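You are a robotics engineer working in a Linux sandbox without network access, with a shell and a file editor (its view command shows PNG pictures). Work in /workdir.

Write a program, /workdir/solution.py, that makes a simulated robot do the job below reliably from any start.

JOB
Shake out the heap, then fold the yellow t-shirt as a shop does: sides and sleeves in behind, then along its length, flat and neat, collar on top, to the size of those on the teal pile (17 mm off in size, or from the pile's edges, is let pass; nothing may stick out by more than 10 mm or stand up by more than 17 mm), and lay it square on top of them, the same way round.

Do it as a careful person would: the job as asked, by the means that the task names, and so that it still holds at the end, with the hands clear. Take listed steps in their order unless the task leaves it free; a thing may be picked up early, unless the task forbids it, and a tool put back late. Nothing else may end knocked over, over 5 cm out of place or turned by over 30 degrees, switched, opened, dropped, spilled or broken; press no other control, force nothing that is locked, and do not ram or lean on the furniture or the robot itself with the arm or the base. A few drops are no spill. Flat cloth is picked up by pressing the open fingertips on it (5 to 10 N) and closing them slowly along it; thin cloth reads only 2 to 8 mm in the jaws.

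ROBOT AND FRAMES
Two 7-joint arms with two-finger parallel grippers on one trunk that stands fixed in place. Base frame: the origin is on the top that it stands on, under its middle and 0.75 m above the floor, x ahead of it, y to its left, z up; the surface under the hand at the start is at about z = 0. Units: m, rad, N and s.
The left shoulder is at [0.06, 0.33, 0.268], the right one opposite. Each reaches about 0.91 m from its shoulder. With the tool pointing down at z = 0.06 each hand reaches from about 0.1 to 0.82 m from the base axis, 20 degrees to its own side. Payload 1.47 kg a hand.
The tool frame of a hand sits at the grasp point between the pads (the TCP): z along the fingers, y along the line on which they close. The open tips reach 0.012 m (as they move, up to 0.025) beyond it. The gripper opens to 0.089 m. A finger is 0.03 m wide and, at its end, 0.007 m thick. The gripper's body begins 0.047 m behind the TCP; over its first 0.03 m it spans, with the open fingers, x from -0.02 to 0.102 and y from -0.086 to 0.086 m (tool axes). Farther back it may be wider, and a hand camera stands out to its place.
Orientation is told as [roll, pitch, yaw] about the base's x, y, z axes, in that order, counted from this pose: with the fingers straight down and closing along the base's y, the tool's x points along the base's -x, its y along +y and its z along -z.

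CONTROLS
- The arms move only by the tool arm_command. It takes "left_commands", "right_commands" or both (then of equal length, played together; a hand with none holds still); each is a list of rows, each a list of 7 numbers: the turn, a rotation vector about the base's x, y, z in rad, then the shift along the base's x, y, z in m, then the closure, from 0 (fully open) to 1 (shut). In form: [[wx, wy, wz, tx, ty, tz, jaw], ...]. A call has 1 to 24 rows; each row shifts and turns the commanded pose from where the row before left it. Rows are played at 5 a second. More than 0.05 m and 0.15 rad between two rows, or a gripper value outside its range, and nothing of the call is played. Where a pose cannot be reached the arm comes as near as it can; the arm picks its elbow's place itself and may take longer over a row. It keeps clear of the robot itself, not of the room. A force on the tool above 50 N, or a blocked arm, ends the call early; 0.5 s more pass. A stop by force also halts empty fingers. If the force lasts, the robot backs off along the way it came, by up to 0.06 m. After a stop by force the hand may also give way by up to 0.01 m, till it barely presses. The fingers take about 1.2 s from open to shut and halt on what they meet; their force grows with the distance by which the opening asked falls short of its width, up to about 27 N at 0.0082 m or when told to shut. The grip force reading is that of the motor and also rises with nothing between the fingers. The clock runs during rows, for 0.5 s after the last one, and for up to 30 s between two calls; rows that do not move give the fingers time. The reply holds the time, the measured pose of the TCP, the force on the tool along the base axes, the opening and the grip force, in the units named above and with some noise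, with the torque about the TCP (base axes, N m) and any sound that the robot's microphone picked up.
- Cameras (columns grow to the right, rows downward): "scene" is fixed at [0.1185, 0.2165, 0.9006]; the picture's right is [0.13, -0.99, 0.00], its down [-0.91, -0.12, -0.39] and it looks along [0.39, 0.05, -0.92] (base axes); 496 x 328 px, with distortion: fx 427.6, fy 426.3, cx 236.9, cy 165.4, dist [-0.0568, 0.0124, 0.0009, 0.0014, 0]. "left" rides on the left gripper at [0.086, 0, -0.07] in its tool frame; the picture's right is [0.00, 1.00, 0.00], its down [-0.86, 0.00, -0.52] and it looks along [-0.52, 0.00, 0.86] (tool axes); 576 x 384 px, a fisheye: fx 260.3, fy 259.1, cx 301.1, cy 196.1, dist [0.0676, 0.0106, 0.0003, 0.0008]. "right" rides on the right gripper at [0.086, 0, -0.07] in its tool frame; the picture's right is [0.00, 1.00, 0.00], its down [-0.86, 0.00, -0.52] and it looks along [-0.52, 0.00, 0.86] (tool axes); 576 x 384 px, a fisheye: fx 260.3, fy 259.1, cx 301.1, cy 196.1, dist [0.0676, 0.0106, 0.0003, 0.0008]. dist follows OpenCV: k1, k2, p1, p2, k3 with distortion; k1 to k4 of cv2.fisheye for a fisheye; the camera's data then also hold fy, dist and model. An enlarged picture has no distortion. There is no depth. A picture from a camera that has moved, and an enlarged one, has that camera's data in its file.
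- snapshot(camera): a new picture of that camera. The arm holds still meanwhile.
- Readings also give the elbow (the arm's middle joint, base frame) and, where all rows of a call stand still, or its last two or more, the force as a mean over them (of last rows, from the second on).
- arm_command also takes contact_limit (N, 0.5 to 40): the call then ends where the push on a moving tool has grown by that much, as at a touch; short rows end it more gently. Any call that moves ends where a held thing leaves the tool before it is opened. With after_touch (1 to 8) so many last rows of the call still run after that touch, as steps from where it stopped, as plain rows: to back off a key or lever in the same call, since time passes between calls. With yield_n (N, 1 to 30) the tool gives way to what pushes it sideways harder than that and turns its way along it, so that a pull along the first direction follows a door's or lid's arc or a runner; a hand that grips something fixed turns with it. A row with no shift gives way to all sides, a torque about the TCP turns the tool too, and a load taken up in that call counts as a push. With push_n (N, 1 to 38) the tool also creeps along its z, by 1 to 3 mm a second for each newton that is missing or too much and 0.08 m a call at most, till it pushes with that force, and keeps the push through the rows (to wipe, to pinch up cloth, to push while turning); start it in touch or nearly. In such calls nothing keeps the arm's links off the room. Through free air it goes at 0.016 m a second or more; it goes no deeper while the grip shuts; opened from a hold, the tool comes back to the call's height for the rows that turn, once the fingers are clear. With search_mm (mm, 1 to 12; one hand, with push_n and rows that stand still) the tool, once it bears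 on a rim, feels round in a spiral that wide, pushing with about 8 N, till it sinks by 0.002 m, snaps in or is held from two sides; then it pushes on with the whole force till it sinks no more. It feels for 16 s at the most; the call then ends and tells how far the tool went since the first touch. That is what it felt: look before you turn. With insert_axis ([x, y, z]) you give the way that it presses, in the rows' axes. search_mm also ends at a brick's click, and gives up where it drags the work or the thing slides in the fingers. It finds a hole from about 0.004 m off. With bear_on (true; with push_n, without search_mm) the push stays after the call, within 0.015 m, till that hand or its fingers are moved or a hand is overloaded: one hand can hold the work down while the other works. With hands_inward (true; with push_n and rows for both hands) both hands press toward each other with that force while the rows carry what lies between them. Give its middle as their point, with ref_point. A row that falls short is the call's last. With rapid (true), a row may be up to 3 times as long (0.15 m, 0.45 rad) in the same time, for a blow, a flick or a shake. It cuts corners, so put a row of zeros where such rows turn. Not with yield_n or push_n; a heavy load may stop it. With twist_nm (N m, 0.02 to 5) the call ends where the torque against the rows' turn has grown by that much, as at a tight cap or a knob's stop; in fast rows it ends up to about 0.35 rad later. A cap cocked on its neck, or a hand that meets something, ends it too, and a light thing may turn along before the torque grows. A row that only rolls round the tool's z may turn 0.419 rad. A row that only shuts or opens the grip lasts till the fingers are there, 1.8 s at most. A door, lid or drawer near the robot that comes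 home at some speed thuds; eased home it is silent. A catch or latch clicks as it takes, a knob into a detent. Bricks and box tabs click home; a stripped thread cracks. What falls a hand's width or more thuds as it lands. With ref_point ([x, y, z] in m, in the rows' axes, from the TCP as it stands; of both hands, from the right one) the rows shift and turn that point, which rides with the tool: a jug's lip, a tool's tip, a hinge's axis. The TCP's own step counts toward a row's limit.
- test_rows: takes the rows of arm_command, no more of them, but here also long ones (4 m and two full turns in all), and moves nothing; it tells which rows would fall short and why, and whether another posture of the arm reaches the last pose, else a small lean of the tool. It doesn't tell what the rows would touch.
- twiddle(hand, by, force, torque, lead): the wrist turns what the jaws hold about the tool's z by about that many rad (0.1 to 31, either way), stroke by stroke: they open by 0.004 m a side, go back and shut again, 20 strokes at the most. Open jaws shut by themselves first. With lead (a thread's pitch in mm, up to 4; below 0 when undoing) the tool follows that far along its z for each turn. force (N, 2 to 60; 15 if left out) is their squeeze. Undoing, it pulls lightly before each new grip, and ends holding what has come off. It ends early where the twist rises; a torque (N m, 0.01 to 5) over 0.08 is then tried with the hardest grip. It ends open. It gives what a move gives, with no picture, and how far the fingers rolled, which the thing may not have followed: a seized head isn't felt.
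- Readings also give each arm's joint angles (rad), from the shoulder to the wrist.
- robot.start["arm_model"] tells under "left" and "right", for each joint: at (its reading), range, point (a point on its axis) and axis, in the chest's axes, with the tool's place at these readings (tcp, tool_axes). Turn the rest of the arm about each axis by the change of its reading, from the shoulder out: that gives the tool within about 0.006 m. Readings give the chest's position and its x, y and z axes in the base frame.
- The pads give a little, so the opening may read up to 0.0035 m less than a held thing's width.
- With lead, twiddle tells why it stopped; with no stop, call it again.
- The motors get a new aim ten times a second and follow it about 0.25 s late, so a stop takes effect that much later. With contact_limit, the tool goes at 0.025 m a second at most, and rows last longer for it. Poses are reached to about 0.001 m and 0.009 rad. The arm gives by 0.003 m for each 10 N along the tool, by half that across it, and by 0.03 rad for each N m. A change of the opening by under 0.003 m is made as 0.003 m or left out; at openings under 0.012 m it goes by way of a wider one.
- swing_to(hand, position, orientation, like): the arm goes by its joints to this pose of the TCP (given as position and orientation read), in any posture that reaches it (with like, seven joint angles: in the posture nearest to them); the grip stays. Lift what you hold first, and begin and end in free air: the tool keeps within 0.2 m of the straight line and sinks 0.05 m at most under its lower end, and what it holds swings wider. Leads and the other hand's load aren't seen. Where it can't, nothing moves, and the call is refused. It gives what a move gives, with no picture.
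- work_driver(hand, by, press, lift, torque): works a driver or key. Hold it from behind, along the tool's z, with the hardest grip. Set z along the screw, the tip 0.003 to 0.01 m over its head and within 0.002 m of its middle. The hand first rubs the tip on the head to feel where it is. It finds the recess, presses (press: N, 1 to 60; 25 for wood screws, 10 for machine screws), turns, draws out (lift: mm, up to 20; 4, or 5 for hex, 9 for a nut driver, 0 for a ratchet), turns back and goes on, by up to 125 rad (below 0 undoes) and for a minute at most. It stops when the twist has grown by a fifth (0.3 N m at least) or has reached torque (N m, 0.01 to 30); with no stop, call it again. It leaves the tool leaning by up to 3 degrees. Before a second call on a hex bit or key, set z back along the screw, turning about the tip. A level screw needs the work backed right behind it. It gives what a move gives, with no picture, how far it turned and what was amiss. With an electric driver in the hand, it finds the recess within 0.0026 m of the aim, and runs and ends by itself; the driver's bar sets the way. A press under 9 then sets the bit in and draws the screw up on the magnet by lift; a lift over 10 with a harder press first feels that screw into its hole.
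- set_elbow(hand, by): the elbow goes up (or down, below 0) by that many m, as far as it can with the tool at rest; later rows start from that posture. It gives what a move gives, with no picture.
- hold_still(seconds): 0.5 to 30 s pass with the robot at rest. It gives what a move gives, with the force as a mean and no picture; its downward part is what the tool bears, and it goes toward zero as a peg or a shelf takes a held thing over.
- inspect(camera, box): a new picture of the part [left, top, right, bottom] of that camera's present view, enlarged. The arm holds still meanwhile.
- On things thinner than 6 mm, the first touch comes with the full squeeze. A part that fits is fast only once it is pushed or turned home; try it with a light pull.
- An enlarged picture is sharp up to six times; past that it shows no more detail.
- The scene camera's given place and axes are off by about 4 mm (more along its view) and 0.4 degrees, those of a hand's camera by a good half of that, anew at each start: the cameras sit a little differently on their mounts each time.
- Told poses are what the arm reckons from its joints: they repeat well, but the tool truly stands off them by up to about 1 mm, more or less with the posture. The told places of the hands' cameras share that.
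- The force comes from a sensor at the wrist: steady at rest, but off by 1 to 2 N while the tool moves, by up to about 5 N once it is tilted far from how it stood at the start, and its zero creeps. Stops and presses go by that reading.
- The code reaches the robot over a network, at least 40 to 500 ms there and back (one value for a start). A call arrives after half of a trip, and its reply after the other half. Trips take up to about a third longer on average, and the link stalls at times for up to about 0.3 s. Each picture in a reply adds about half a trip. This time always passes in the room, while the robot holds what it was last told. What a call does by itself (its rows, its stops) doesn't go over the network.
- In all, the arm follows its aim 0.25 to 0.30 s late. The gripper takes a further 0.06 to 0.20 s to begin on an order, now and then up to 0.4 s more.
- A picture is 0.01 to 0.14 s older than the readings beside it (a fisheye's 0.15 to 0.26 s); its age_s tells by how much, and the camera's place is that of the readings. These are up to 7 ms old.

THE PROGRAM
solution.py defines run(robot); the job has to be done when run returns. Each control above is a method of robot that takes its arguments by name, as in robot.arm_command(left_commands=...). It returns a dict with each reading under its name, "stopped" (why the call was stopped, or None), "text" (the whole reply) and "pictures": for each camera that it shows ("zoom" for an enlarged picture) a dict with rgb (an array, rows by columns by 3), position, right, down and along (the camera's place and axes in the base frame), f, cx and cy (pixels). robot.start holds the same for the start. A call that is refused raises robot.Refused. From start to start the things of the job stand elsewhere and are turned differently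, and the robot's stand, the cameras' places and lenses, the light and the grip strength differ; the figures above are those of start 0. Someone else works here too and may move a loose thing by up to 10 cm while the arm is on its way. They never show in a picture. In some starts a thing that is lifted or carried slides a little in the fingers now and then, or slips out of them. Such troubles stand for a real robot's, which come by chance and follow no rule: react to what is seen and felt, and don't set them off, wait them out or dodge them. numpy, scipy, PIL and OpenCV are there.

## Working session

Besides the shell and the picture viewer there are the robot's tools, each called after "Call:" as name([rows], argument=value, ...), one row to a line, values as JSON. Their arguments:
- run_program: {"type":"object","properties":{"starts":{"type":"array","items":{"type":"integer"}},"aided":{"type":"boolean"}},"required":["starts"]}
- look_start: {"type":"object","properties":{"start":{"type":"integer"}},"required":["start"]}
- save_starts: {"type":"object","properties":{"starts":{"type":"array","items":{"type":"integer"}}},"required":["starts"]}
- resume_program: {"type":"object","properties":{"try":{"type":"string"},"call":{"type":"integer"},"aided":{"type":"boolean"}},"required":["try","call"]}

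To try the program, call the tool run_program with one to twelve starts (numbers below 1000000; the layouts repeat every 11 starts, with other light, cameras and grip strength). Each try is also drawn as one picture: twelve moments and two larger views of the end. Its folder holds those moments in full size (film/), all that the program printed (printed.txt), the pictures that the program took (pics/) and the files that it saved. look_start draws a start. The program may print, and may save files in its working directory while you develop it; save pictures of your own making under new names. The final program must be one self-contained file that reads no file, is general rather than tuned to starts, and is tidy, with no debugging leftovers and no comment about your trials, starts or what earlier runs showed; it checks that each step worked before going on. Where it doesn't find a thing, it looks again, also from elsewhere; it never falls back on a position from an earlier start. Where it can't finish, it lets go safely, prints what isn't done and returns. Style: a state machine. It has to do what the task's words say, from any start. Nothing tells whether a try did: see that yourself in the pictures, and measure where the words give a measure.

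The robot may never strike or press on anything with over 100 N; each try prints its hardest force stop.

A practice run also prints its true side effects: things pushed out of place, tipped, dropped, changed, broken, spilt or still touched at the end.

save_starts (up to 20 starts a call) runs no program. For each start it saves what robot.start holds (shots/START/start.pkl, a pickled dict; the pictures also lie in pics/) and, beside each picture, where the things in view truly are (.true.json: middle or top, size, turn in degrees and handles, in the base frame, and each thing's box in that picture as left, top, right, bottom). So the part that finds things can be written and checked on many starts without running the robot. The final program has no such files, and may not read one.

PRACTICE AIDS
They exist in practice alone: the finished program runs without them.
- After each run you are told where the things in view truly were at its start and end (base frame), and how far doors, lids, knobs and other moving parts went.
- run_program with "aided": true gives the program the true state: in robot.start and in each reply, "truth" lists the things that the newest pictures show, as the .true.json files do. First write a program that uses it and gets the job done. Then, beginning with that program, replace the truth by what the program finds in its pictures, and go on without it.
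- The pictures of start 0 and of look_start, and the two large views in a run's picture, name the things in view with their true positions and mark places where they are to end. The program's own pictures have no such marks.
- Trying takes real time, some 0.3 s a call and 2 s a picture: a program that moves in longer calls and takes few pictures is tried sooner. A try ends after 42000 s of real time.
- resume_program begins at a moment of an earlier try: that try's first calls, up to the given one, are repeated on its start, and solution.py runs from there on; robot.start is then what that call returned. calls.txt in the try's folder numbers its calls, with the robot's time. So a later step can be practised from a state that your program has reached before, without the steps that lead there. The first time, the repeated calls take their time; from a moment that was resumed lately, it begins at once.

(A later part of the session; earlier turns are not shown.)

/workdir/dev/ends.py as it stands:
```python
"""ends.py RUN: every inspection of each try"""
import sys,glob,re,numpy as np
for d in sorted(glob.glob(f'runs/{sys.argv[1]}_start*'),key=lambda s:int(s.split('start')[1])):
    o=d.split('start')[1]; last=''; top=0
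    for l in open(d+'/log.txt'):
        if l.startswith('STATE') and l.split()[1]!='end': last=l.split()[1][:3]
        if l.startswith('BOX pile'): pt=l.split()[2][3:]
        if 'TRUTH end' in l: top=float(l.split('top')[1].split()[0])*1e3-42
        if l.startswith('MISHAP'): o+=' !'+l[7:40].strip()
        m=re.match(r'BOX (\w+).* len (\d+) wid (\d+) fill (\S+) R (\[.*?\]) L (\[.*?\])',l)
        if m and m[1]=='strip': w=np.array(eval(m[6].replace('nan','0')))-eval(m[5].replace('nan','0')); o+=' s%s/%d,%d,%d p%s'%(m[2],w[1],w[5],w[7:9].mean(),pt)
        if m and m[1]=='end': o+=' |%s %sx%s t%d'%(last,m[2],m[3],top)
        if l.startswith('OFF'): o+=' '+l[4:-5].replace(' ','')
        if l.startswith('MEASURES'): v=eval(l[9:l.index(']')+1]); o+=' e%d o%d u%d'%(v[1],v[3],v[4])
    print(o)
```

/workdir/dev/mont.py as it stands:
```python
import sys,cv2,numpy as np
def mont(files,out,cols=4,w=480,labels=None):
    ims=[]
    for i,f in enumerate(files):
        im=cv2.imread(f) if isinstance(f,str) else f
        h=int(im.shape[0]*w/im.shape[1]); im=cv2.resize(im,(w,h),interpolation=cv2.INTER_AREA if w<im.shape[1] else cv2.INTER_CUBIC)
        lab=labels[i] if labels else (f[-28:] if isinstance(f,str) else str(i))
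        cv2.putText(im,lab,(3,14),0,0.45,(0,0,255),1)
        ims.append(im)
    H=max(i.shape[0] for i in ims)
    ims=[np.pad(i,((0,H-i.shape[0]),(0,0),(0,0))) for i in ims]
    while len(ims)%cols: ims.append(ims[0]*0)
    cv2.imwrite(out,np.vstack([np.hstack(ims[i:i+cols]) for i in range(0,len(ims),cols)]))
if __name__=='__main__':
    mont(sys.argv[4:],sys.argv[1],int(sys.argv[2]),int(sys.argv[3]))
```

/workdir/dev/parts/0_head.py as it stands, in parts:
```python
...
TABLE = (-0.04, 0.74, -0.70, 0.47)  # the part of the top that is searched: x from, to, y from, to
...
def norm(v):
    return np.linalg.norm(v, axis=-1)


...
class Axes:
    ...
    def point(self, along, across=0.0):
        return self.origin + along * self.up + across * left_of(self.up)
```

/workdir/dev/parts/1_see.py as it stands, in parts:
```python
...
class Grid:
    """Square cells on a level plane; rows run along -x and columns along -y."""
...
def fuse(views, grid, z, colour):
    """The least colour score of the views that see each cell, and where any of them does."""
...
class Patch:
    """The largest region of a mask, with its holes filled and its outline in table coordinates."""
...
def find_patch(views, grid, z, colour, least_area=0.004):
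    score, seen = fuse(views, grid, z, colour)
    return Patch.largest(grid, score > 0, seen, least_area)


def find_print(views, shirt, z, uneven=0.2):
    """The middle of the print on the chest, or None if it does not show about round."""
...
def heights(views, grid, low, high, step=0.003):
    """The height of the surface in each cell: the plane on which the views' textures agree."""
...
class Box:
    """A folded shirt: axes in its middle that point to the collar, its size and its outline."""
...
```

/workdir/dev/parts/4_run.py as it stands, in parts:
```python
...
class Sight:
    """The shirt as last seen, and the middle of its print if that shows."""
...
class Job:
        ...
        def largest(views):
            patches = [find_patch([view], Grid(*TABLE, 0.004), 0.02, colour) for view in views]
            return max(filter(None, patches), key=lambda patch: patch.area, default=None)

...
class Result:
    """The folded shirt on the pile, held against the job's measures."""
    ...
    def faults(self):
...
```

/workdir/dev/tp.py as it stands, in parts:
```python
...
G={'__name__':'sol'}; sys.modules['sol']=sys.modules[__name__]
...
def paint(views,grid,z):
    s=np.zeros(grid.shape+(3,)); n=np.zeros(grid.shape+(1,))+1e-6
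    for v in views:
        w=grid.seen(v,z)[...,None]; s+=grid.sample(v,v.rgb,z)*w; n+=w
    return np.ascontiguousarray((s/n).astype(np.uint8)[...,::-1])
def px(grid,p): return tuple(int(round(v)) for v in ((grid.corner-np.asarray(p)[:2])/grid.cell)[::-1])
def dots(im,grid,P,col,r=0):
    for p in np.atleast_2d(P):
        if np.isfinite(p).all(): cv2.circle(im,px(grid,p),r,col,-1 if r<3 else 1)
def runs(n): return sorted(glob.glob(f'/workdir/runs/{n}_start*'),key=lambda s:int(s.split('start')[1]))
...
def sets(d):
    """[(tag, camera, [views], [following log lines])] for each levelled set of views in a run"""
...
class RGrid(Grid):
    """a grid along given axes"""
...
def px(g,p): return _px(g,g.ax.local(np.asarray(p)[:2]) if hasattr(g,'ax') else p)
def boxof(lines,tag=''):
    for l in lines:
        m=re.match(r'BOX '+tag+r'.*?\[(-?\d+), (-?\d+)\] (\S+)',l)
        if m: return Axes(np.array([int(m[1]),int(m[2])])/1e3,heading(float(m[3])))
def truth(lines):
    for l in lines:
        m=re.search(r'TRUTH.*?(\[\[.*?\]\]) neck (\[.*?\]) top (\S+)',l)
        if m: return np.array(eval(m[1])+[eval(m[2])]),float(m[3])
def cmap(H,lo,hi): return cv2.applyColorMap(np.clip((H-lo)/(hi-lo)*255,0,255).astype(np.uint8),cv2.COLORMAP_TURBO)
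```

Call:
run_program(starts=[100,101,102,103,104,105,106,107,108,109,110,111], aided=true)

```text
start 100: the program ran to its end; ended at 577 s after 333 calls; force stops 0; side effects: none; picture: runs/024_start100/film.png
truly, at the start (base frame, m): yellow t-shirt middle [0.497, 0.276, 0.032], its own corners (two of the hem, then the upper outer ends) [[0.491, 0.355, 0.001], [0.501, 0.283, 0.001], [0.4, 0.224, 0.001], [0.573, 0.333, 0.001]], the middle of its top edge [0.477, 0.192, 0.005], 21% lying open; letter e tile middle [0.575, 0.241, 0.626], turned -90.0 degrees; letter m tile middle [0.575, 0.29, 0.626], turned -90.0 degrees; folded teal t-shirt middle [0.2, 0.133, 0.031], turned -78.0 degrees; letter tray middle [0.625, 0.29, 0.614], turned -90.0 degrees; folded teal t-shirt middle [0.206, 0.139, 0.01], turned -78.0 degrees
truly, at the end (base frame, m): yellow t-shirt middle [0.191, 0.131, 0.052], its own corners (two of the hem, then the upper outer ends) [[0.263, 0.174, 0.057], [0.29, 0.108, 0.051], [0.223, 0.137, 0.054], [0.257, 0.142, 0.055]], the middle of its top edge [0.303, 0.146, 0.043], 30% lying open; folded teal t-shirt middle [0.2, 0.133, 0.031], turned -78.0 degrees; folded teal t-shirt middle [0.206, 0.139, 0.01], turned -78.0 degrees; letter e tile middle [0.575, 0.241, 0.626], turned -90.0 degrees; green tea towel middle [0.338, -0.809, 0.021], its own corners [[0.424, -0.912, 0.007], [0.305, -0.827, 0.001], [0.236, -0.726, 0.035], [0.451, -0.847, 0.018]], 19% lying open
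PAT: an arm cannot reach its way
PAT: an arm cannot reach its way
PAT: an arm cannot reach its way
PAT: an arm cannot reach its way
PAT: an arm cannot reach its way
PAT: an arm cannot reach its way
PAT: an arm cannot reach its way
PAT: an arm cannot reach its way
PAT: an arm cannot reach its way
PAT: an arm cannot reach its way
PAT: an arm cannot reach its way
stop time

start 101: the program ran to its end; ended at 466 s after 277 calls; force stops 0; side effects: none; picture: runs/024_start101/film.png
truly, at the start (base frame, m): yellow t-shirt middle [0.495, 0.302, 0.032], its own corners (two of the hem, then the upper outer ends) [[0.503, 0.38, 0.001], [0.499, 0.308, 0.001], [0.389, 0.269, 0.001], [0.58, 0.343, 0.001]], the middle of its top edge [0.459, 0.223, 0.005], 21% lying open; folded teal t-shirt middle [0.206, 0.067, 0.031], turned -76.0 degrees; folded teal t-shirt middle [0.212, 0.07, 0.01], turned -76.0 degrees; letter tray middle [0.625, 0.29, 0.614], turned -90.0 degrees
truly, at the end (base frame, m): yellow t-shirt middle [0.203, 0.065, 0.053], its own corners (two of the hem, then the upper outer ends) [[0.27, 0.111, 0.047], [0.289, 0.054, 0.05], [0.252, 0.096, 0.048], [0.254, 0.053, 0.064]], the middle of its top edge [0.318, 0.085, 0.043], 29% lying open; folded teal t-shirt middle [0.206, 0.067, 0.031], turned -76.0 degrees; folded teal t-shirt middle [0.212, 0.07, 0.01], turned -76.0 degrees; green tea towel middle [0.338, -0.809, 0.021], its own corners [[0.424, -0.912, 0.007], [0.305, -0.827, 0.001], [0.236, -0.726, 0.035], [0.451, -0.847, 0.018]], 19% lying open
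The shirt lies folded on the pile.

start 102: the program ran to its end; ended at 504 s after 284 calls; force stops 0; side effects: none; picture: runs/024_start102/film.png
truly, at the start (base frame, m): yellow t-shirt middle [0.467, 0.27, 0.032], its own corners (two of the hem, then the upper outer ends) [[0.433, 0.342, 0.001], [0.468, 0.277, 0.001], [0.393, 0.187, 0.001], [0.518, 0.349, 0.001]], the middle of its top edge [0.477, 0.183, 0.005], 20% lying open; folded teal t-shirt middle [0.21, 0.049, 0.031], turned -60.0 degrees; folded teal t-shirt middle [0.214, 0.046, 0.01], turned -60.0 degrees
truly, at the end (base frame, m): yellow t-shirt middle [0.205, 0.049, 0.053], its own corners (two of the hem, then the upper outer ends) [[0.261, 0.137, 0.043], [0.304, 0.049, 0.049], [0.237, 0.052, 0.052], [0.256, 0.065, 0.058]], the middle of its top edge [0.313, 0.094, 0.043], 30% lying open; folded teal t-shirt middle [0.21, 0.049, 0.031], turned -60.0 degrees; folded teal t-shirt middle [0.214, 0.046, 0.01], turned -60.0 degrees; green tea towel middle [0.338, -0.809, 0.021], its own corners [[0.424, -0.912, 0.007], [0.305, -0.827, 0.001], [0.236, -0.726, 0.035], [0.451, -0.847, 0.018]], 19% lying open
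The shirt lies folded on the pile.

start 103: the program ran to its end; ended at 468 s after 285 calls; force stops 0; side effects: none; picture: runs/024_start103/film.png
truly, at the start (base frame, m): yellow t-shirt middle [0.501, 0.291, 0.032], its own corners (two of the hem, then the upper outer ends) [[0.516, 0.369, 0.001], [0.506, 0.296, 0.001], [0.394, 0.267, 0.001], [0.589, 0.325, 0.001]], the middle of its top edge [0.459, 0.215, 0.005], 21% lying open; letter e tile middle [0.575, 0.388, 0.626], turned -90.0 degrees; folded teal t-shirt middle [0.235, 0.075, 0.031], turned -57.0 degrees; folded teal t-shirt middle [0.238, 0.073, 0.01], turned -57.0 degrees; letter a tile middle [0.575, 0.339, 0.626], turned -90.0 degrees; letter m tile middle [0.575, 0.29, 0.626], turned -90.0 degrees; letter tray middle [0.625, 0.29, 0.614], turned -90.0 degrees
truly, at the end (base frame, m): yellow t-shirt middle [0.233, 0.08, 0.053], its own corners (two of the hem, then the upper outer ends) [[0.283, 0.154, 0.05], [0.319, 0.066, 0.051], [0.289, 0.096, 0.049], [0.274, 0.099, 0.063]], the middle of its top edge [0.329, 0.15, 0.036], 30% lying open; folded teal t-shirt middle [0.235, 0.075, 0.031], turned -56.0 degrees; folded teal t-shirt middle [0.238, 0.073, 0.01], turned -57.0 degrees; green tea towel middle [0.338, -0.809, 0.021], its own corners [[0.424, -0.912, 0.007], [0.305, -0.827, 0.001], [0.236, -0.726, 0.035], [0.451, -0.847, 0.018]], 19% lying open
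The shirt lies folded on the pile.

start 104: the program ran to its end; ended at 561 s after 277 calls; force stops 0; side effects: none; picture: runs/024_start104/film.png
truly, at the start (base frame, m): yellow t-shirt middle [0.502, 0.26, 0.032], its own corners (two of the hem, then the upper outer ends) [[0.527, 0.335, 0.001], [0.507, 0.265, 0.001], [0.392, 0.251, 0.001], [0.593, 0.282, 0.001]], the middle of its top edge [0.449, 0.191, 0.005], 20% lying open; folded teal t-shirt middle [0.228, 0.081, 0.031], turned -90.0 degrees; folded teal t-shirt middle [0.233, 0.08, 0.01], turned -90.0 degrees
truly, at the end (base frame, m): yellow t-shirt middle [0.219, 0.081, 0.053], its own corners (two of the hem, then the upper outer ends) [[0.305, 0.108, 0.058], [0.31, 0.034, 0.052], [0.259, 0.091, 0.051], [0.267, 0.09, 0.057]], the middle of its top edge [0.334, 0.07, 0.043], 28% lying open; folded teal t-shirt middle [0.228, 0.081, 0.031], turned -90.0 degrees; folded teal t-shirt middle [0.233, 0.08, 0.01], turned -90.0 degrees; green tea towel middle [0.338, -0.809, 0.021], its own corners [[0.424, -0.912, 0.007], [0.305, -0.827, 0.001], [0.236, -0.726, 0.035], [0.451, -0.847, 0.018]], 19% lying open
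Not done: its size is off by 18 mm

start 105: the program ran to its end; ended at 459 s after 291 calls; force stops 0; side effects: none; picture: runs/024_start105/film.png
truly, at the start (base frame, m): yellow t-shirt middle [0.441, 0.341, 0.032], its own corners (two of the hem, then the upper outer ends) [[0.449, 0.42, 0.001], [0.445, 0.347, 0.001], [0.335, 0.308, 0.001], [0.525, 0.383, 0.001]], the middle of its top edge [0.405, 0.262, 0.005], 21% lying open; cookie stamp block middle [0.575, 0.07, 0.632], turned -90.0 degrees; folded teal t-shirt middle [0.199, 0.102, 0.031], turned -101.0 degrees; folded teal t-shirt middle [0.203, 0.093, 0.01], turned -101.0 degrees
truly, at the end (base frame, m): yellow t-shirt middle [0.185, 0.108, 0.053], its own corners (two of the hem, then the upper outer ends) [[0.272, 0.11, 0.048], [0.243, 0.034, 0.051], [0.22, 0.104, 0.046], [0.241, 0.065, 0.057]], the middle of its top edge [0.303, 0.088, 0.043], 30% lying open; folded teal t-shirt middle [0.199, 0.102, 0.031], turned -101.0 degrees; folded teal t-shirt middle [0.203, 0.093, 0.01], turned -101.0 degrees; green tea towel middle [0.289, -0.759, 0.021], its own corners [[0.374, -0.862, 0.007], [0.255, -0.777, 0.001], [0.187, -0.676, 0.035], [0.402, -0.797, 0.018]], 19% lying open
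Not done: its size is off by 20 mm

start 106: the program ran to its end; ended at 384 s after 236 calls; force stops 0; side effects: none; picture: runs/024_start106/film.png
truly, at the start (base frame, m): yellow t-shirt middle [0.52, 0.322, 0.032], its own corners (two of the hem, then the upper outer ends) [[0.505, 0.4, 0.001], [0.522, 0.329, 0.001], [0.428, 0.261, 0.001], [0.589, 0.387, 0.001]], the middle of its top edge [0.508, 0.236, 0.005], 20% lying open; folded teal t-shirt middle [0.214, 0.094, 0.031], turned -76.0 degrees; letter v tile middle [0.575, 0.192, 0.626], turned -90.0 degrees; folded teal t-shirt middle [0.219, 0.098, 0.01], turned -76.0 degrees; letter tray middle [0.625, 0.29, 0.614], turned -90.0 degrees
truly, at the end (base frame, m): yellow t-shirt middle [0.212, 0.092, 0.053], its own corners (two of the hem, then the upper outer ends) [[0.302, 0.144, 0.048], [0.32, 0.032, 0.047], [0.269, 0.056, 0.047], [0.252, 0.08, 0.062]], the middle of its top edge [0.315, 0.134, 0.049], 27% lying open; folded teal t-shirt middle [0.214, 0.094, 0.031], turned -76.0 degrees; folded teal t-shirt middle [0.219, 0.098, 0.01], turned -76.0 degrees; letter v tile middle [0.575, 0.192, 0.626], turned -90.0 degrees; green tea towel middle [0.338, -0.809, 0.021], its own corners [[0.424, -0.912, 0.007], [0.305, -0.827, 0.001], [0.236, -0.726, 0.035], [0.451, -0.847, 0.018]], 19% lying open
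Not done: its front does not lie on top the right way round

start 107: the program ran to its end; ended at 505 s after 277 calls; force stops 0; side effects: none; picture: runs/024_start107/film.png
truly, at the start (base frame, m): yellow t-shirt middle [0.46, 0.289, 0.032], its own corners (two of the hem, then the upper outer ends) [[0.453, 0.368, 0.001], [0.464, 0.296, 0.001], [0.363, 0.237, 0.001], [0.536, 0.346, 0.001]], the middle of its top edge [0.44, 0.205, 0.005], 21% lying open; folded teal t-shirt middle [0.2, 0.062, 0.031], turned -76.0 degrees; folded teal t-shirt middle [0.206, 0.066, 0.01], turned -76.0 degrees
truly, at the end (base frame, m): yellow t-shirt middle [0.197, 0.063, 0.053], its own corners (two of the hem, then the upper outer ends) [[0.278, 0.153, 0.043], [0.291, 0.035, 0.05], [0.246, 0.073, 0.046], [0.242, 0.036, 0.061]], the middle of its top edge [0.302, 0.105, 0.044], 28% lying open; folded teal t-shirt middle [0.2, 0.062, 0.031], turned -76.0 degrees; folded teal t-shirt middle [0.206, 0.066, 0.01], turned -76.0 degrees; green tea towel middle [0.338, -0.809, 0.021], its own corners [[0.424, -0.912, 0.007], [0.305, -0.827, 0.001], [0.236, -0.726, 0.035], [0.451, -0.847, 0.018]], 19% lying open
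The shirt lies folded on the pile.

start 108: the program ran to its end; ended at 339 s after 190 calls; force stops 0; side effects: none; picture: runs/024_start108/film.png
truly, at the start (base frame, m): yellow t-shirt middle [0.498, 0.285, 0.032], its own corners (two of the hem, then the upper outer ends) [[0.499, 0.364, 0.001], [0.502, 0.291, 0.001], [0.396, 0.242, 0.001], [0.578, 0.334, 0.001]], the middle of its top edge [0.47, 0.202, 0.005], 20% lying open; folded teal t-shirt middle [0.229, 0.044, 0.031], turned -79.0 degrees; folded teal t-shirt middle [0.235, 0.049, 0.01], turned -79.0 degrees
truly, at the end (base frame, m): yellow t-shirt middle [0.219, 0.043, 0.054], its own corners (two of the hem, then the upper outer ends) [[0.277, 0.07, 0.046], [0.295, 0.012, 0.049], [0.262, 0.044, 0.047], [0.296, 0.032, 0.051]], the middle of its top edge [0.34, 0.057, 0.045], 30% lying open; folded teal t-shirt middle [0.229, 0.044, 0.031], turned -79.0 degrees; folded teal t-shirt middle [0.235, 0.049, 0.01], turned -79.0 degrees; green tea towel middle [0.339, -0.809, 0.021], its own corners [[0.424, -0.912, 0.007], [0.305, -0.827, 0.001], [0.237, -0.726, 0.035], [0.452, -0.847, 0.018]], 19% lying open
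The shirt lies folded on the pile.

start 109: the program ran to its end; ended at 456 s after 223 calls; force stops 0; side effects: none; picture: runs/024_start109/film.png
truly, at the start (base frame, m): yellow t-shirt middle [0.51, 0.271, 0.032], its own corners (two of the hem, then the upper outer ends) [[0.51, 0.35, 0.001], [0.514, 0.277, 0.001], [0.409, 0.226, 0.001], [0.59, 0.322, 0.001]], the middle of its top edge [0.483, 0.188, 0.005], 21% lying open; folded teal t-shirt middle [0.258, 0.041, 0.031], turned -121.0 degrees; letter v tile middle [0.575, 0.192, 0.626], turned -90.0 degrees; letter e tile middle [0.575, 0.388, 0.626], turned -90.0 degrees; cookie stamp block middle [0.625, 0.02, 0.632], turned -90.0 degrees; folded teal t-shirt middle [0.258, 0.042, 0.01], turned -121.0 degrees; letter e tile middle [0.575, 0.241, 0.626], turned -90.0 degrees; letter a tile middle [0.575, 0.339, 0.626], turned -90.0 degrees; letter k tile middle [0.625, 0.388, 0.626], turned 90.0 degrees; letter m tile middle [0.575, 0.29, 0.626], turned -90.0 degrees; letter o tile middle [0.625, 0.339, 0.626], turned -90.0 degrees; letter tray middle [0.625, 0.29, 0.614], turned -90.0 degrees
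truly, at the end (base frame, m): yellow t-shirt middle [0.249, 0.042, 0.053], its own corners (two of the hem, then the upper outer ends) [[0.341, 0.018, 0.055], [0.314, -0.033, 0.05], [0.279, 0.008, 0.054], [0.269, 0.028, 0.056]], the middle of its top edge [0.347, -0.016, 0.043], 29% lying open; folded teal t-shirt middle [0.258, 0.041, 0.031], turned -121.0 degrees; folded teal t-shirt middle [0.258, 0.042, 0.01], turned -121.0 degrees; letter v tile middle [0.575, 0.192, 0.626], turned -90.0 degrees; letter e tile middle [0.575, 0.241, 0.626], turned -90.0 degrees; green tea towel middle [0.339, -0.809, 0.021], its own corners [[0.424, -0.912, 0.007], [0.305, -0.827, 0.001], [0.237, -0.726, 0.035], [0.452, -0.847, 0.018]], 19% lying open
The shirt lies folded on the pile.

start 110: the program ran to its end; ended at 297 s after 191 calls; force stops 0; side effects: none; picture: runs/024_start110/film.png
truly, at the start (base frame, m): yellow t-shirt middle [0.442, 0.291, 0.032], its own corners (two of the hem, then the upper outer ends) [[0.461, 0.368, 0.001], [0.447, 0.297, 0.001], [0.333, 0.273, 0.001], [0.532, 0.321, 0.001]], the middle of its top edge [0.396, 0.218, 0.005], 21% lying open; folded teal t-shirt middle [0.214, 0.06, 0.031], turned -91.0 degrees; folded teal t-shirt middle [0.218, 0.058, 0.01], turned -91.0 degrees
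truly, at the end (base frame, m): yellow t-shirt middle [0.212, 0.059, 0.054], its own corners (two of the hem, then the upper outer ends) [[0.292, 0.094, 0.043], [0.279, 0.016, 0.046], [0.281, 0.079, 0.048], [0.239, 0.027, 0.066]], the middle of its top edge [0.333, 0.06, 0.041], 29% lying open; folded teal t-shirt middle [0.214, 0.06, 0.031], turned -91.0 degrees; folded teal t-shirt middle [0.218, 0.058, 0.01], turned -91.0 degrees; green tea towel middle [0.338, -0.809, 0.021], its own corners [[0.424, -0.912, 0.007], [0.305, -0.827, 0.001], [0.236, -0.726, 0.035], [0.451, -0.847, 0.018]], 19% lying open
The shirt lies folded on the pile.

start 111: the program ran to its end; ended at 516 s after 270 calls; force stops 0; side effects: none; picture: runs/024_start111/film.png
truly, at the start (base frame, m): yellow t-shirt middle [0.497, 0.276, 0.032], its own corners (two of the hem, then the upper outer ends) [[0.49, 0.355, 0.001], [0.501, 0.283, 0.001], [0.4, 0.224, 0.001], [0.573, 0.334, 0.001]], the middle of its top edge [0.477, 0.192, 0.005], 21% lying open; folded teal t-shirt middle [0.2, 0.134, 0.031], turned -78.0 degrees; folded teal t-shirt middle [0.206, 0.139, 0.01], turned -78.0 degrees
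truly, at the end (base frame, m): yellow t-shirt middle [0.19, 0.126, 0.054], its own corners (two of the hem, then the upper outer ends) [[0.26, 0.166, 0.049], [0.259, 0.105, 0.045], [0.241, 0.136, 0.046], [0.25, 0.111, 0.054]], the middle of its top edge [0.31, 0.166, 0.043], 31% lying open; folded teal t-shirt middle [0.198, 0.123, 0.031], turned -81.0 degrees; folded teal t-shirt middle [0.206, 0.135, 0.01], turned -79.0 degrees; green tea towel middle [0.339, -0.809, 0.021], its own corners [[0.424, -0.912, 0.007], [0.305, -0.827, 0.001], [0.237, -0.726, 0.035], [0.452, -0.847, 0.018]], 19% lying open
The shirt lies folded on the pile.
```

```bash
cd /workdir; sed -i 's/VAR_UNUSED//' dev/hem.py; python3 dev/ends.py 024 | sed 's/ !an arm cannot reach its way/!/g' | cut -c1-330; python3 dev/hem.py 024 | cut -c1-120
```

```text
100 s440/166,181,183 p436 |len 225x217 t35 [0,3]1.4 e19 o8 u9 |nud 225x195 t36 [0,1]1.2 e4 o4 u11!!!!!!!!!!!
101 s432/169,172,171 p414 |len 232x210 t40 [7,1]1.1 e12 o8 u13 |nud 232x190 t42 [7,0]0.2 e10 o7 u16 |pat 234x199 t32 [7,-1]0.3 e11 o5 u9 |nud 234x188 t38 [7,-2]-1.5 e12 o7 u14 |pat 236x198 t31 [7,-2]-1.1 e13 o5 u8 |nud 239x190 t38 [8,2]3.1 e13 o5 u16 |pat 237x193 t30 [8,-1]0.3 e12 o3 u7
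102 s444/166,178,179 p401 |len 225x206 t40 [7,3]3.0 e15 o6 u12 |nud 224x194 t39 [6,3]-1.4 e7 o6 u11 |pat 239x203 t37 [3,2]0.6 e9 o5 u10 |nud 238x192 t37 [3,2]-0.2 e8 o5 u10 |pat 241x202 t31 [4,2]1.1 e11 o4 u8 |nud 239x193 t34 [4,-2]-2.9 e10 o4 u10 |pat 242x201 t31 [5,2]0.2 e13 o5 u7
103 s428/182,187,187 p407 |len 227x224 t40 [12,1]-0.2 e18 o5 u15 |nud 235x197 t42 [13,2]-1.2 e19 o2 u17 |pat 238x208 t32 [12,2]-0.1 e17 o5 u9 |nud 238x196 t39 [11,2]-1.8 e16 o5 u14 |pat 241x207 t29 [13,4]-1.6 e19 o5 u7 |nud 237x193 t40 [10,4]0.6 e15 o7 u15 |pat 238x202 t29 [11,5]0.4 e17 o5 u6
104 s440/172,178,179 p426 |len 223x224 t38 [4,-3]-2.1 e24 o11 u11 |nud 226x192 t41 [5,-1]-0.5 e8 o5 u13 |pat 229x210 t33 [5,-4]-1.5 e18 o8 u7 |nud 231x189 t40 [6,1]1.4 e11 o4 u15 |pat 230x203 t33 [6,-2]0.2 e12 o6 u7 |nud 232x184 t41 [6,1]-0.5 e12 o6 u15 |pat 231x201 t33 [5,-1]-0.2 e11 o6 u6
105 s432/191,184,186 p387 |len 237x211 t41 [-1,4]2.6 e18 o5 u8 |nud 242x197 t41 [0,6]-2.1 e9 o7 u14 |pat 244x205 t31 [-1,4]0.1 e12 o5 u6 |nud 244x191 t37 [-1,2]-0.8 e10 o10 u12 |pat 244x199 t31 [-1,3]-0.9 e10 o5 u6 |nud 246x187 t35 [-1,2]2.4 e11 o10 u10 |pat 246x197 t29 [0,4]1.5 e10 o5 u6
106 s431/180,183,184 p409 |len 223x228 t34 [8,-1]0.2 e21 o9 u9 |nud 226x197 t43 [8,-2]1.0 e8 o6 u15 |pat 227x205 t31 [8,-3]-0.6 e12 o4 u7 |nud 229x193 t41 [7,-1]2.3 e8 o10 u14 |pat 229x194 t32 [7,-2]0.9 e8 o5 u6
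107 s436/175,183,180 p419 |len 226x208 t39 [6,2]1.4 e12 o4 u14 |nud 225x194 t41 [6,2]1.4 e8 o4 u15 |pat 228x201 t36 [7,3]1.7 e9 o4 u8 |nud 226x195 t37 [7,-1]-0.9 e8 o3 u12 |pat 227x199 t32 [7,2]1.2 e7 o3 u7 |nud 230x193 t38 [7,-2]-1.4 e7 o3 u13 |pat 230x199 t30 [8,1]0.6 e9 o4 u6
108 s431/180,176,175 p433 |len 236x204 t40 [8,4]3.6 e17 o5 u9 |nud 240x189 t40 [7,2]-1.0 e14 o3 u11 |pat 240x196 t33 [6,0]0.1 e13 o2 u8
109 s439/171,179,179 p419 |len 219x213 t38 [5,-4]-1.5 e18 o7 u11 |nud 220x197 t41 [5,-3]-0.8 e9 o7 u12 |pat 232x198 t33 [2,-6]-3.5 e11 o4 u6 |nud 231x193 t37 [3,-2]-1.3 e3 o6 u12 |pat 235x195 t29 [3,-4]-2.9 e9 o2 u6
110 s435/176,175,173 p401 |len 225x198 t41 [10,0]0.0 e11 o6 u13 |nud 229x188 t42 [10,-1]-0.6 e13 o9 u17 |pat 234x191 t37 [11,-2]-0.9 e16 o3 u9
111 s434/178,175,175 p388 |len 238x213 t39 [5,1]1.5 e13 o7 u10 |nud 239x197 t38 [2,-9]0.2 e13 o4 u11 |pat 247x208 t37 [4,-11]-2.3 e20 o6 u6 |nud 243x192 t38 [0,-3]3.5 e10 o4 u13 |pat 246x203 t37 [4,-8]-1.7 e15 o6 u5 |nud 244x191 t36 [1,-1]4.1 e11 o4 u12 |pat 244x196 t37 [3,-5]1.4 e11 o5 u5
024 100 hemlen [193 209] necklen 210 | hem [71 84] [ 34 -39] neck 103 fold -113 tip 114 W 217 sp 0.45  g [6.6, 6.6, 6.3,
024 101 hemlen [197 198] necklen 212 | hem [68 74] [ 37 -33] neck 103 fold -109 tip 123 W 209 sp 0.45  g [7.3, 7.3, 6.7,
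024 102 hemlen [183 214] necklen 208 | hem [72 77] [ 65 -49] neck 106 fold -104 tip 118 W 208 sp 0.45  g [6.8, 7.6, 6.4,
024 103 hemlen [195 194] necklen 211 | hem [83 56] [ 49 -66] neck 110 fold -102 tip 126 W 223 sp 0.6  g [6.7, 6.4, 6.7, 
024 104 hemlen [197 199] necklen 211 | hem [75 84] [ 31 -57] neck 102 fold -108 tip 115 W 224 sp 0.6  g [7.2, 7.6, 6.8, 
024 105 hemlen [197 188] necklen 212 | hem [65 54] [ 31 -74] neck 100 fold -118 tip 117 W 211 sp 0.6  g [7.2, 7.2, 6.4, 
024 106 hemlen [194 205] necklen 205 | hem [93 87] [ 51 -97] neck 105 fold -103 tip 120 W 228 sp 0.45  g [7.9, 7.2, 7.2,
024 107 hemlen [204 204] necklen 209 | hem [92 78] [ 93 -57] neck 102 fold -106 tip 118 W 208 sp 0.45  g [6.5, 7.6, 5.6,
024 108 hemlen [186 202] necklen 214 | hem [54 55] [ 22 -44] neck 111 fold -111 tip 124 W 209 sp 0.45  g [6.8, 6.8, 6.4,
024 109 hemlen [205 210] necklen 211 | hem [84 84] [ 31 -46] neck 102 fold -105 tip 113 W 213 sp 0.6  g [7.3, 7.5, 6.8, 
024 110 hemlen [197 192] necklen 214 | hem [67 62] [ 41 -44] neck 109 fold -102 tip 122 W 198 sp 0.6  g [7.2, 6.7, 6.7, 
024 111 hemlen [204 204] necklen 210 | hem [63 51] [ 27 -44] neck 109 fold -114 tip 125 W 211 sp 0.6  g [7.9, 7.2, 7.6, 
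```

```bash
cd /workdir; cat > dev/fin.py <<'E'
"""fin.py RUN [starts]: last inspection, seen from above the collar end and the fold end, with the outline"""
from tp import *
run=sys.argv[1]; only=sys.argv[2:]; ims=[]; lab=[]; K=int(__import__('os').environ.get('K',-1))
for d in runs(run):
    n=d.split('start')[1]; S=sets(d); ks=[k for k,s in enumerate(S) if s[0]=='end']
    if not ks or only and n not in only: continue
    k=ks[K]; t,c,V,L=S[k]; ax=[boxof(s[3]) for s in S[:k] if s[0].startswith('pile') and boxof(s[3])][-1]; g=RGrid(ax,0.15,0.125,0.001)
    P=find_patch(V,Grid(*TABLE),0.044,yellowness); im=paint(V[:1],g,0.052); dots(im,g,P.outline[::2],(0,0,255)); T_=truth(L)
    for s in(-1,1):
        cv2.line(im,px(g,ax.point(-.3,s*.0945)),px(g,ax.point(.3,s*.0945)),(255,255,255),1); cv2.line(im,px(g,ax.point(s*.1145,-.3)),px(g,ax.point(s*.1145,.3)),(255,255,255),1)
    if T_:
        for p in T_[0][:2]: dots(im,g,p,(255,0,0),3)
    ims.append(im); lab.append(n)
mont(ims,'view/a.png',min(6,len(ims)),250 if len(ims)>4 else 360,lab)
E
python3 dev/fin.py 024; grep -n -A3 "STATE pat" runs/024_start100/log.txt | cut -c1-250 | sed -n 1,4p; grep "TEXT" runs/024_start100/log.txt | sed -n 1,2p | cut -c1-400; grep "] pat arm_command" runs/024_start100/log.txt | sed -n 2,7p | sed 's/ l \[.* r \[/ r [/; s/q \[[^]]*\]/q/' | cut -c1-170
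```

```text
208:STATE pat 258
209-[3278s t=261.3 #168] pat arm_command 5 l [0.47, 0.201, 0.196] f[-0.1, -0.6, 0.0] g0.0886 r [0.461, -0.42, 0.195] f[0.0, -0.3, -0.3] g0.0889 q [0.84, -0.11, -0.52, 2.25, -0.07, 0.99, -0.99] [-0.16, -0.16, -0.07, 2.31, -0.01, 0.98, 1.13]
210-[3282s t=262.7 #169] pat swing_to 7 l [0.47, 0.2, 0.195] f[0.1, -0.6, 0.1] g0.0886 r [0.461, -0.421, 0.195] f[0.1, -0.2, -0.3] g0.0889 q [0.43, -0.1, -0.12, 2.25, -0.02, 0.99, -1.03] [-0.16, -0.16, -0.07, 2.31, -0.01, 0.98, 1.13]
211-[3285s t=263.9 #170] pat swing_to 7 l [0.47, 0.201, 0.195] f[0.0, -0.3, 0.2] g0.0886 r [0.461, -0.42, 0.195] f[0.0, -0.2, -0.5] g0.0889 q [0.1, -0.1, 0.2, 2.25, 0.02, 0.99, -1.06] [-0.16, -0.16, -0.07, 2.31, -0.01, 0.98, 1.13]
   TEXT left joints allow a turn about the tool's z of: [4.712, -2.618] right joints allow a turn about the tool's z of: [4.189, -4.538] stopped in row 4 (right hand): the force on the tool changed by as much as was asked; the commanded pose now lies on the row's line, as far along as the tool got
   TEXT right hand out of reach, approached as far as the arm can: row 20 (row 20: the arm would meet the other arm; short by 0.028 m and 0.07 rad) right joints allow a turn about the tool's z of: [0.175, 0.0]
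[3296s t=267.8 #172] pat arm_command 7 r [0.262, 0.08, 0.165] f[0.1, -0.4, -0.2] g0.0259 q [0.73, 0.03, 0.39, 2.2, -0.02, 0.91, 0.91]
[3484s t=274.0 #173] pat arm_command 24 r [0.186, 0.087, 0.091] f[0.0, -0.1, -0.5] g0.0259 q [0.86, 0.12, 0.42, 2.35, -0.08, 0.69, 1.11]
[3629s t=278.7 #174] pat arm_command 24 r [0.127, 0.181, 0.126] f[-0.5, -0.6, -0.4] g0.0259 q [1.0, 0.29, 0.47, 2.03, -0.17, 0.84, 1.33]
[3667s t=280.5 #175] pat arm_command 11 r [0.127, 0.181, 0.125] f[0.1, 0.4, -0.3] g0.0259 q [0.99, 0.28, 0.47, 2.05, -0.16, 0.82, 1.33]
[3669s t=281.3 #176] pat arm_command 6 r [0.125, 0.18, 0.125] f[-0.4, 0.2, -0.3] g0.0259 q [1.0, 0.28, 0.47, 2.05, -0.16, 0.82, 1.33]
[3672s t=282.1 #177] pat arm_command 5 r [0.124, 0.18, 0.122] f[-0.1, -0.1, -0.5] g0.0259 q [1.0, 0.28, 0.47, 2.05, -0.16, 0.81, 1.34]
```

View /workdir/view/a.png

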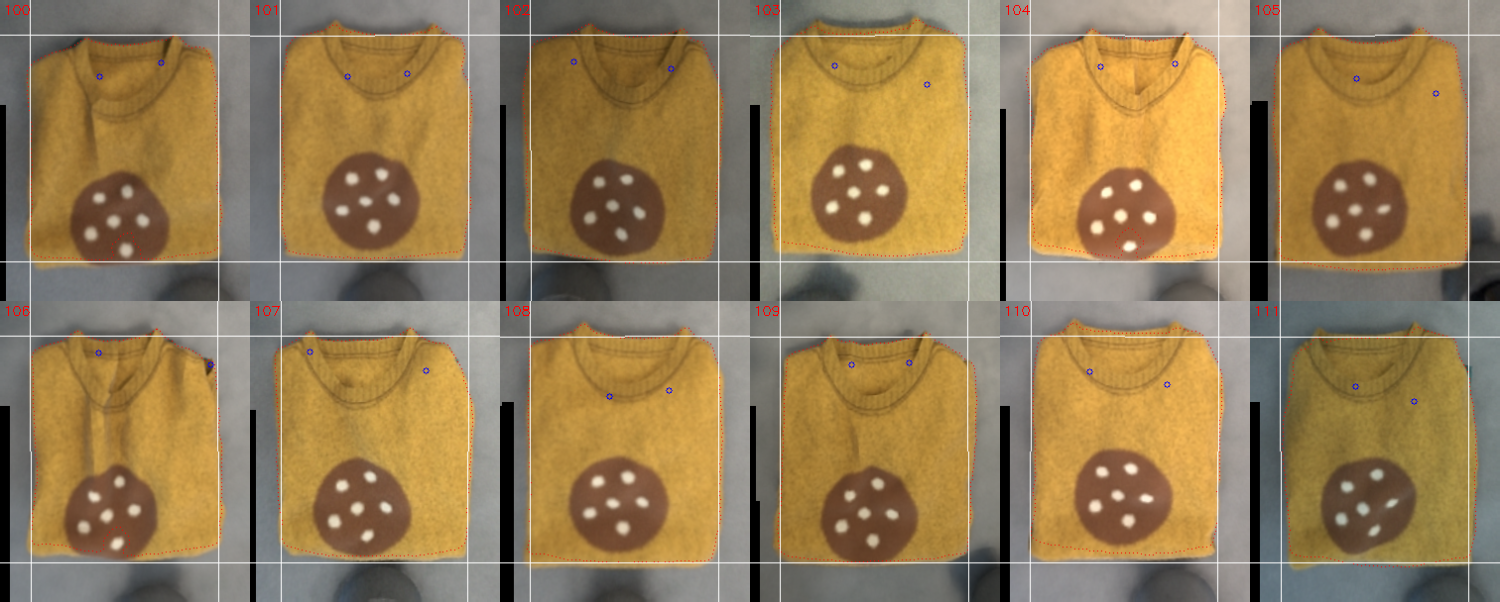

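```bash
cd /workdir
grep -h "BOX pile" runs/024_start*/log.txt | awk 'NR%2==0{print $3,$8,$10}' | tr '\n' ';'; echo; for n in 108 110 111; do grep MEASURES runs/024_start$n/log.txt | tail -1; done
cat > /tmp/hm.py <<'E'
import sys; sys.path.insert(0,'dev')
from tp import *
ims=[];lab=[]
for n in (104,108,110,111):
    d=f'runs/024_start{n}'; S=sets(d); t,c,V,L=[s for s in S if s[0]=='end'][-1]; ax=[boxof(s[3]) for s in S if s[0].startswith('pile') and boxof(s[3])][-1]
    g=RGrid(ax,0.15,0.125,0.001); P=find_patch(V,Grid(*TABLE),0.044,yellowness); im=cmap(heights(V,g,0.03,0.11,0.002),0.042,0.082); dots(im,g,P.outline,(255,255,255)); ims.append(im); lab.append(str(n))
mont(ims,'view/a.png',4,300,lab)
for run,n,k in (('024',106,-1),('023',105,0),('024',104,-1),('024',100,-1),('024',101,-1)):
    t,c,V,L=[s for s in sets(f'runs/{run}_start{n}') if s[0]=='end'][k]; P=find_patch(V,Grid(*TABLE),0.044,yellowness); o=[]
    for v in (0,2):
        sc,seen=fuse(V[v:v+1],P.grid,.066,brownness); ins=P.mask>0; pl=np.percentile(sc[ins],40); m=ins&(sc>pl+.11); sp=Patch.largest(P.grid,m,seen,.0005); r=norm(sp.outline-sp.centre)
        o.append('area %.4f all %.4f round %.2f'%(sp.area,m.sum()*4e-6,r.std()/r.mean()))
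    print(n,o)
E
python3 /tmp/hm.py
```

```text
0.0436 227 188;0.0414 227 189;0.0401 227 189;0.0407 227 189;0.0426 219 183;0.0387 226 187;0.0409 227 189;0.0419 228 189;0.0433 227 188;0.0419 227 188;0.0401 225 188;0.0388 230 190;
MEASURES [13, 13, 0, 2, 8] peak 29
MEASURES [9, 16, 0, 3, 9] peak 32
MEASURES [14, 11, 0, 5, 5] peak 28
106 ['area 0.0058 all 0.0055 round 0.14', 'area 0.0057 all 0.0054 round 0.14']
105 ['area 0.0017 all 0.0026 round 0.40', 'area 0.0015 all 0.0031 round 0.45']
104 ['area 0.0061 all 0.0057 round 0.14', 'area 0.0060 all 0.0058 round 0.14']
100 ['area 0.0062 all 0.0058 round 0.15', 'area 0.0059 all 0.0056 round 0.15']
101 ['area 0.0067 all 0.0062 round 0.02', 'area 0.0068 all 0.0063 round 0.03']
```

View /workdir/view/a.png

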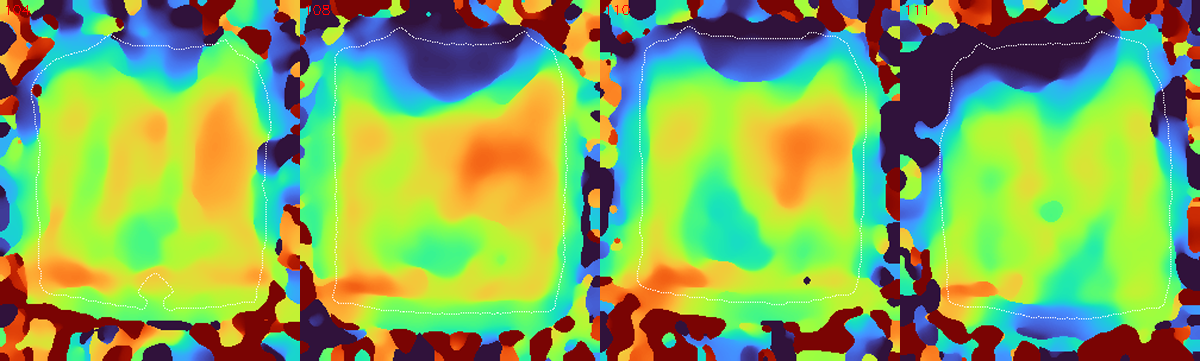

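```bash
cd /workdir; grep -h "BOX pile" runs/02[234]_start104/log.txt | cut -c1-60; cat > /tmp/hm.py <<'E'
import sys; sys.path.insert(0,'dev')
from tp import *
G['log']=lambda *a:None; G['mm']=lambda v:0
ims=[];lab=[]
S=sets('runs/024_start104')
for t,c,V,L in [s for s in S if s[0]=='pile']:
    ax=boxof(L); g=RGrid(ax,0.15,0.125,0.001); sc,_=fuse(V,g,.028,tealness); P=Patch.largest(g,sc>0,_,.01) if 0 else None
    ims+=[paint(V[1:2],g,.028),cmap(sc,-.3,.3)]; lab+=['104','']
t,c,V,L=[s for s in sets('runs/023_start105') if s[0]=='end'][0]; g=RGrid(boxof(L),0.15,0.125,0.001); ims+=[cmap(fuse(V[2:3],g,.07,brownness)[0],.2,.7)]; lab+=['105']
mont(ims,'view/a.png',5,280,lab)
d='runs/024_start106'; S=sets(d); t,c,V,L=[s for s in S if s[0]=='end'][-1]; ax=[boxof(s[3]) for s in S if s[0].startswith('pile') and boxof(s[3])][-1]
r=Result(Sight(V,find_patch(V,Grid(*TABLE),.0429,yellowness),None),Box(ax,.227,.189,.9,None),.0409); print(r.faults(),r.usual,find_print(V[2:3],r.sight.shirt,.0409+r.usual,.4))
E
python3 /tmp/hm.py
```

```text
BOX pile 0.0426 [223, 81] 0.022 len 221 wid 185 fill 0.90 R 
BOX pile 0.0419 [224, 82] 0.030 len 223 wid 184 fill 0.90 R 
BOX pile 0.0423 [225, 81] 0.022 len 224 wid 185 fill 0.89 R 
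BOX pile 0.0417 [225, 81] 0.019 len 224 wid 185 fill 0.90 R 
BOX pile 0.0424 [223, 81] 0.030 len 220 wid 184 fill 0.91 R 
BOX pile 0.0426 [223, 82] 0.029 len 219 wid 183 fill 0.91 R 
['its front does not lie on top the right way round'] 0.025429043918848038 None
```

View /workdir/view/a.png

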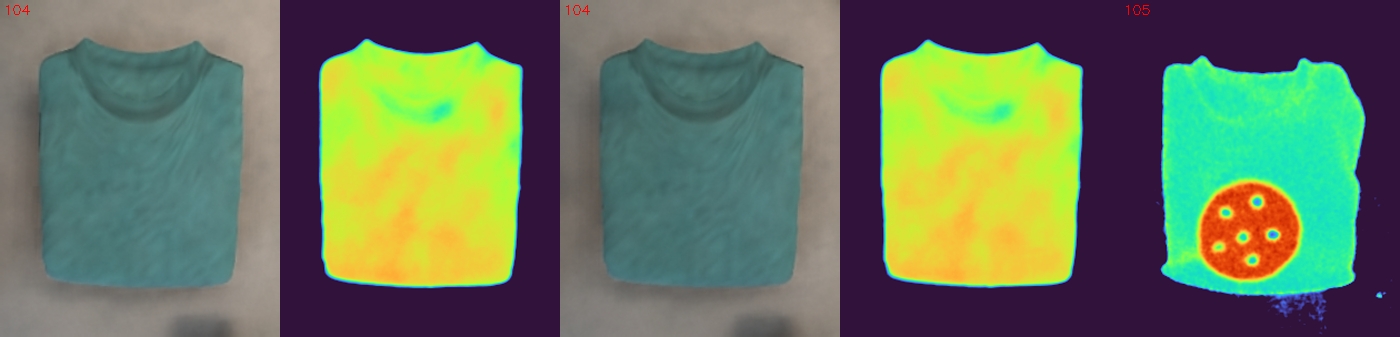

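Call:
save_starts(starts=[200,201,202,203,204,205,206,207,208,209,210,211,212,213,214,215,216,217,218,219])

```text
shots/200: start.pkl, pics/000_scene.true.json, pics/000_right.true.json, pics/000_left.true.json
shots/201: start.pkl, pics/000_scene.true.json, pics/000_right.true.json, pics/000_left.true.json
shots/202: start.pkl, pics/000_scene.true.json, pics/000_right.true.json, pics/000_left.true.json
shots/203: start.pkl, pics/000_scene.true.json, pics/000_right.true.json, pics/000_left.true.json
shots/204: start.pkl, pics/000_scene.true.json, pics/000_right.true.json, pics/000_left.true.json
shots/205: start.pkl, pics/000_scene.true.json, pics/000_right.true.json, pics/000_left.true.json
shots/206: start.pkl, pics/000_scene.true.json, pics/000_right.true.json, pics/000_left.true.json
shots/207: start.pkl, pics/000_scene.true.json, pics/000_right.true.json, pics/000_left.true.json
shots/208: start.pkl, pics/000_scene.true.json, pics/000_right.true.json, pics/000_left.true.json
shots/209: start.pkl, pics/000_scene.true.json, pics/000_right.true.json, pics/000_left.true.json
shots/210: start.pkl, pics/000_scene.true.json, pics/000_right.true.json, pics/000_left.true.json
shots/211: start.pkl, pics/000_scene.true.json, pics/000_right.true.json, pics/000_left.true.json
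shots/212: start.pkl, pics/000_scene.true.json, pics/000_right.true.json, pics/000_left.true.json
shots/213: start.pkl, pics/000_scene.true.json, pics/000_right.true.json, pics/000_left.true.json
shots/214: start.pkl, pics/000_scene.true.json, pics/000_right.true.json, pics/000_left.true.json
shots/215: start.pkl, pics/000_scene.true.json, pics/000_right.true.json, pics/000_left.true.json
shots/216: start.pkl, pics/000_scene.true.json, pics/000_right.true.json, pics/000_left.true.json
shots/217: start.pkl, pics/000_scene.true.json, pics/000_right.true.json, pics/000_left.true.json
shots/218: start.pkl, pics/000_scene.true.json, pics/000_right.true.json, pics/000_left.true.json
shots/219: start.pkl, pics/000_scene.true.json, pics/000_right.true.json, pics/000_left.true.json
```

Call:
save_starts(starts=[220,221,222,223,224,225,226,227,228,229,230,231,232,233,234,235,236,237,238,239])

```text
shots/220: start.pkl, pics/000_scene.true.json, pics/000_right.true.json, pics/000_left.true.json
shots/221: start.pkl, pics/000_scene.true.json, pics/000_right.true.json, pics/000_left.true.json
shots/222: start.pkl, pics/000_scene.true.json, pics/000_right.true.json, pics/000_left.true.json
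shots/223: start.pkl, pics/000_scene.true.json, pics/000_right.true.json, pics/000_left.true.json
shots/224: start.pkl, pics/000_scene.true.json, pics/000_right.true.json, pics/000_left.true.json
shots/225: start.pkl, pics/000_scene.true.json, pics/000_right.true.json, pics/000_left.true.json
shots/226: start.pkl, pics/000_scene.true.json, pics/000_right.true.json, pics/000_left.true.json
shots/227: start.pkl, pics/000_scene.true.json, pics/000_right.true.json, pics/000_left.true.json
shots/228: start.pkl, pics/000_scene.true.json, pics/000_right.true.json, pics/000_left.true.json
shots/229: start.pkl, pics/000_scene.true.json, pics/000_right.true.json, pics/000_left.true.json
shots/230: start.pkl, pics/000_scene.true.json, pics/000_right.true.json, pics/000_left.true.json
shots/231: start.pkl, pics/000_scene.true.json, pics/000_right.true.json, pics/000_left.true.json
shots/232: start.pkl, pics/000_scene.true.json, pics/000_right.true.json, pics/000_left.true.json
shots/233: start.pkl, pics/000_scene.true.json, pics/000_right.true.json, pics/000_left.true.json
shots/234: start.pkl, pics/000_scene.true.json, pics/000_right.true.json, pics/000_left.true.json
shots/235: start.pkl, pics/000_scene.true.json, pics/000_right.true.json, pics/000_left.true.json
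shots/236: start.pkl, pics/000_scene.true.json, pics/000_right.true.json, pics/000_left.true.json
shots/237: start.pkl, pics/000_scene.true.json, pics/000_right.true.json, pics/000_left.true.json
shots/238: start.pkl, pics/000_scene.true.json, pics/000_right.true.json, pics/000_left.true.json
shots/239: start.pkl, pics/000_scene.true.json, pics/000_right.true.json, pics/000_left.true.json
```

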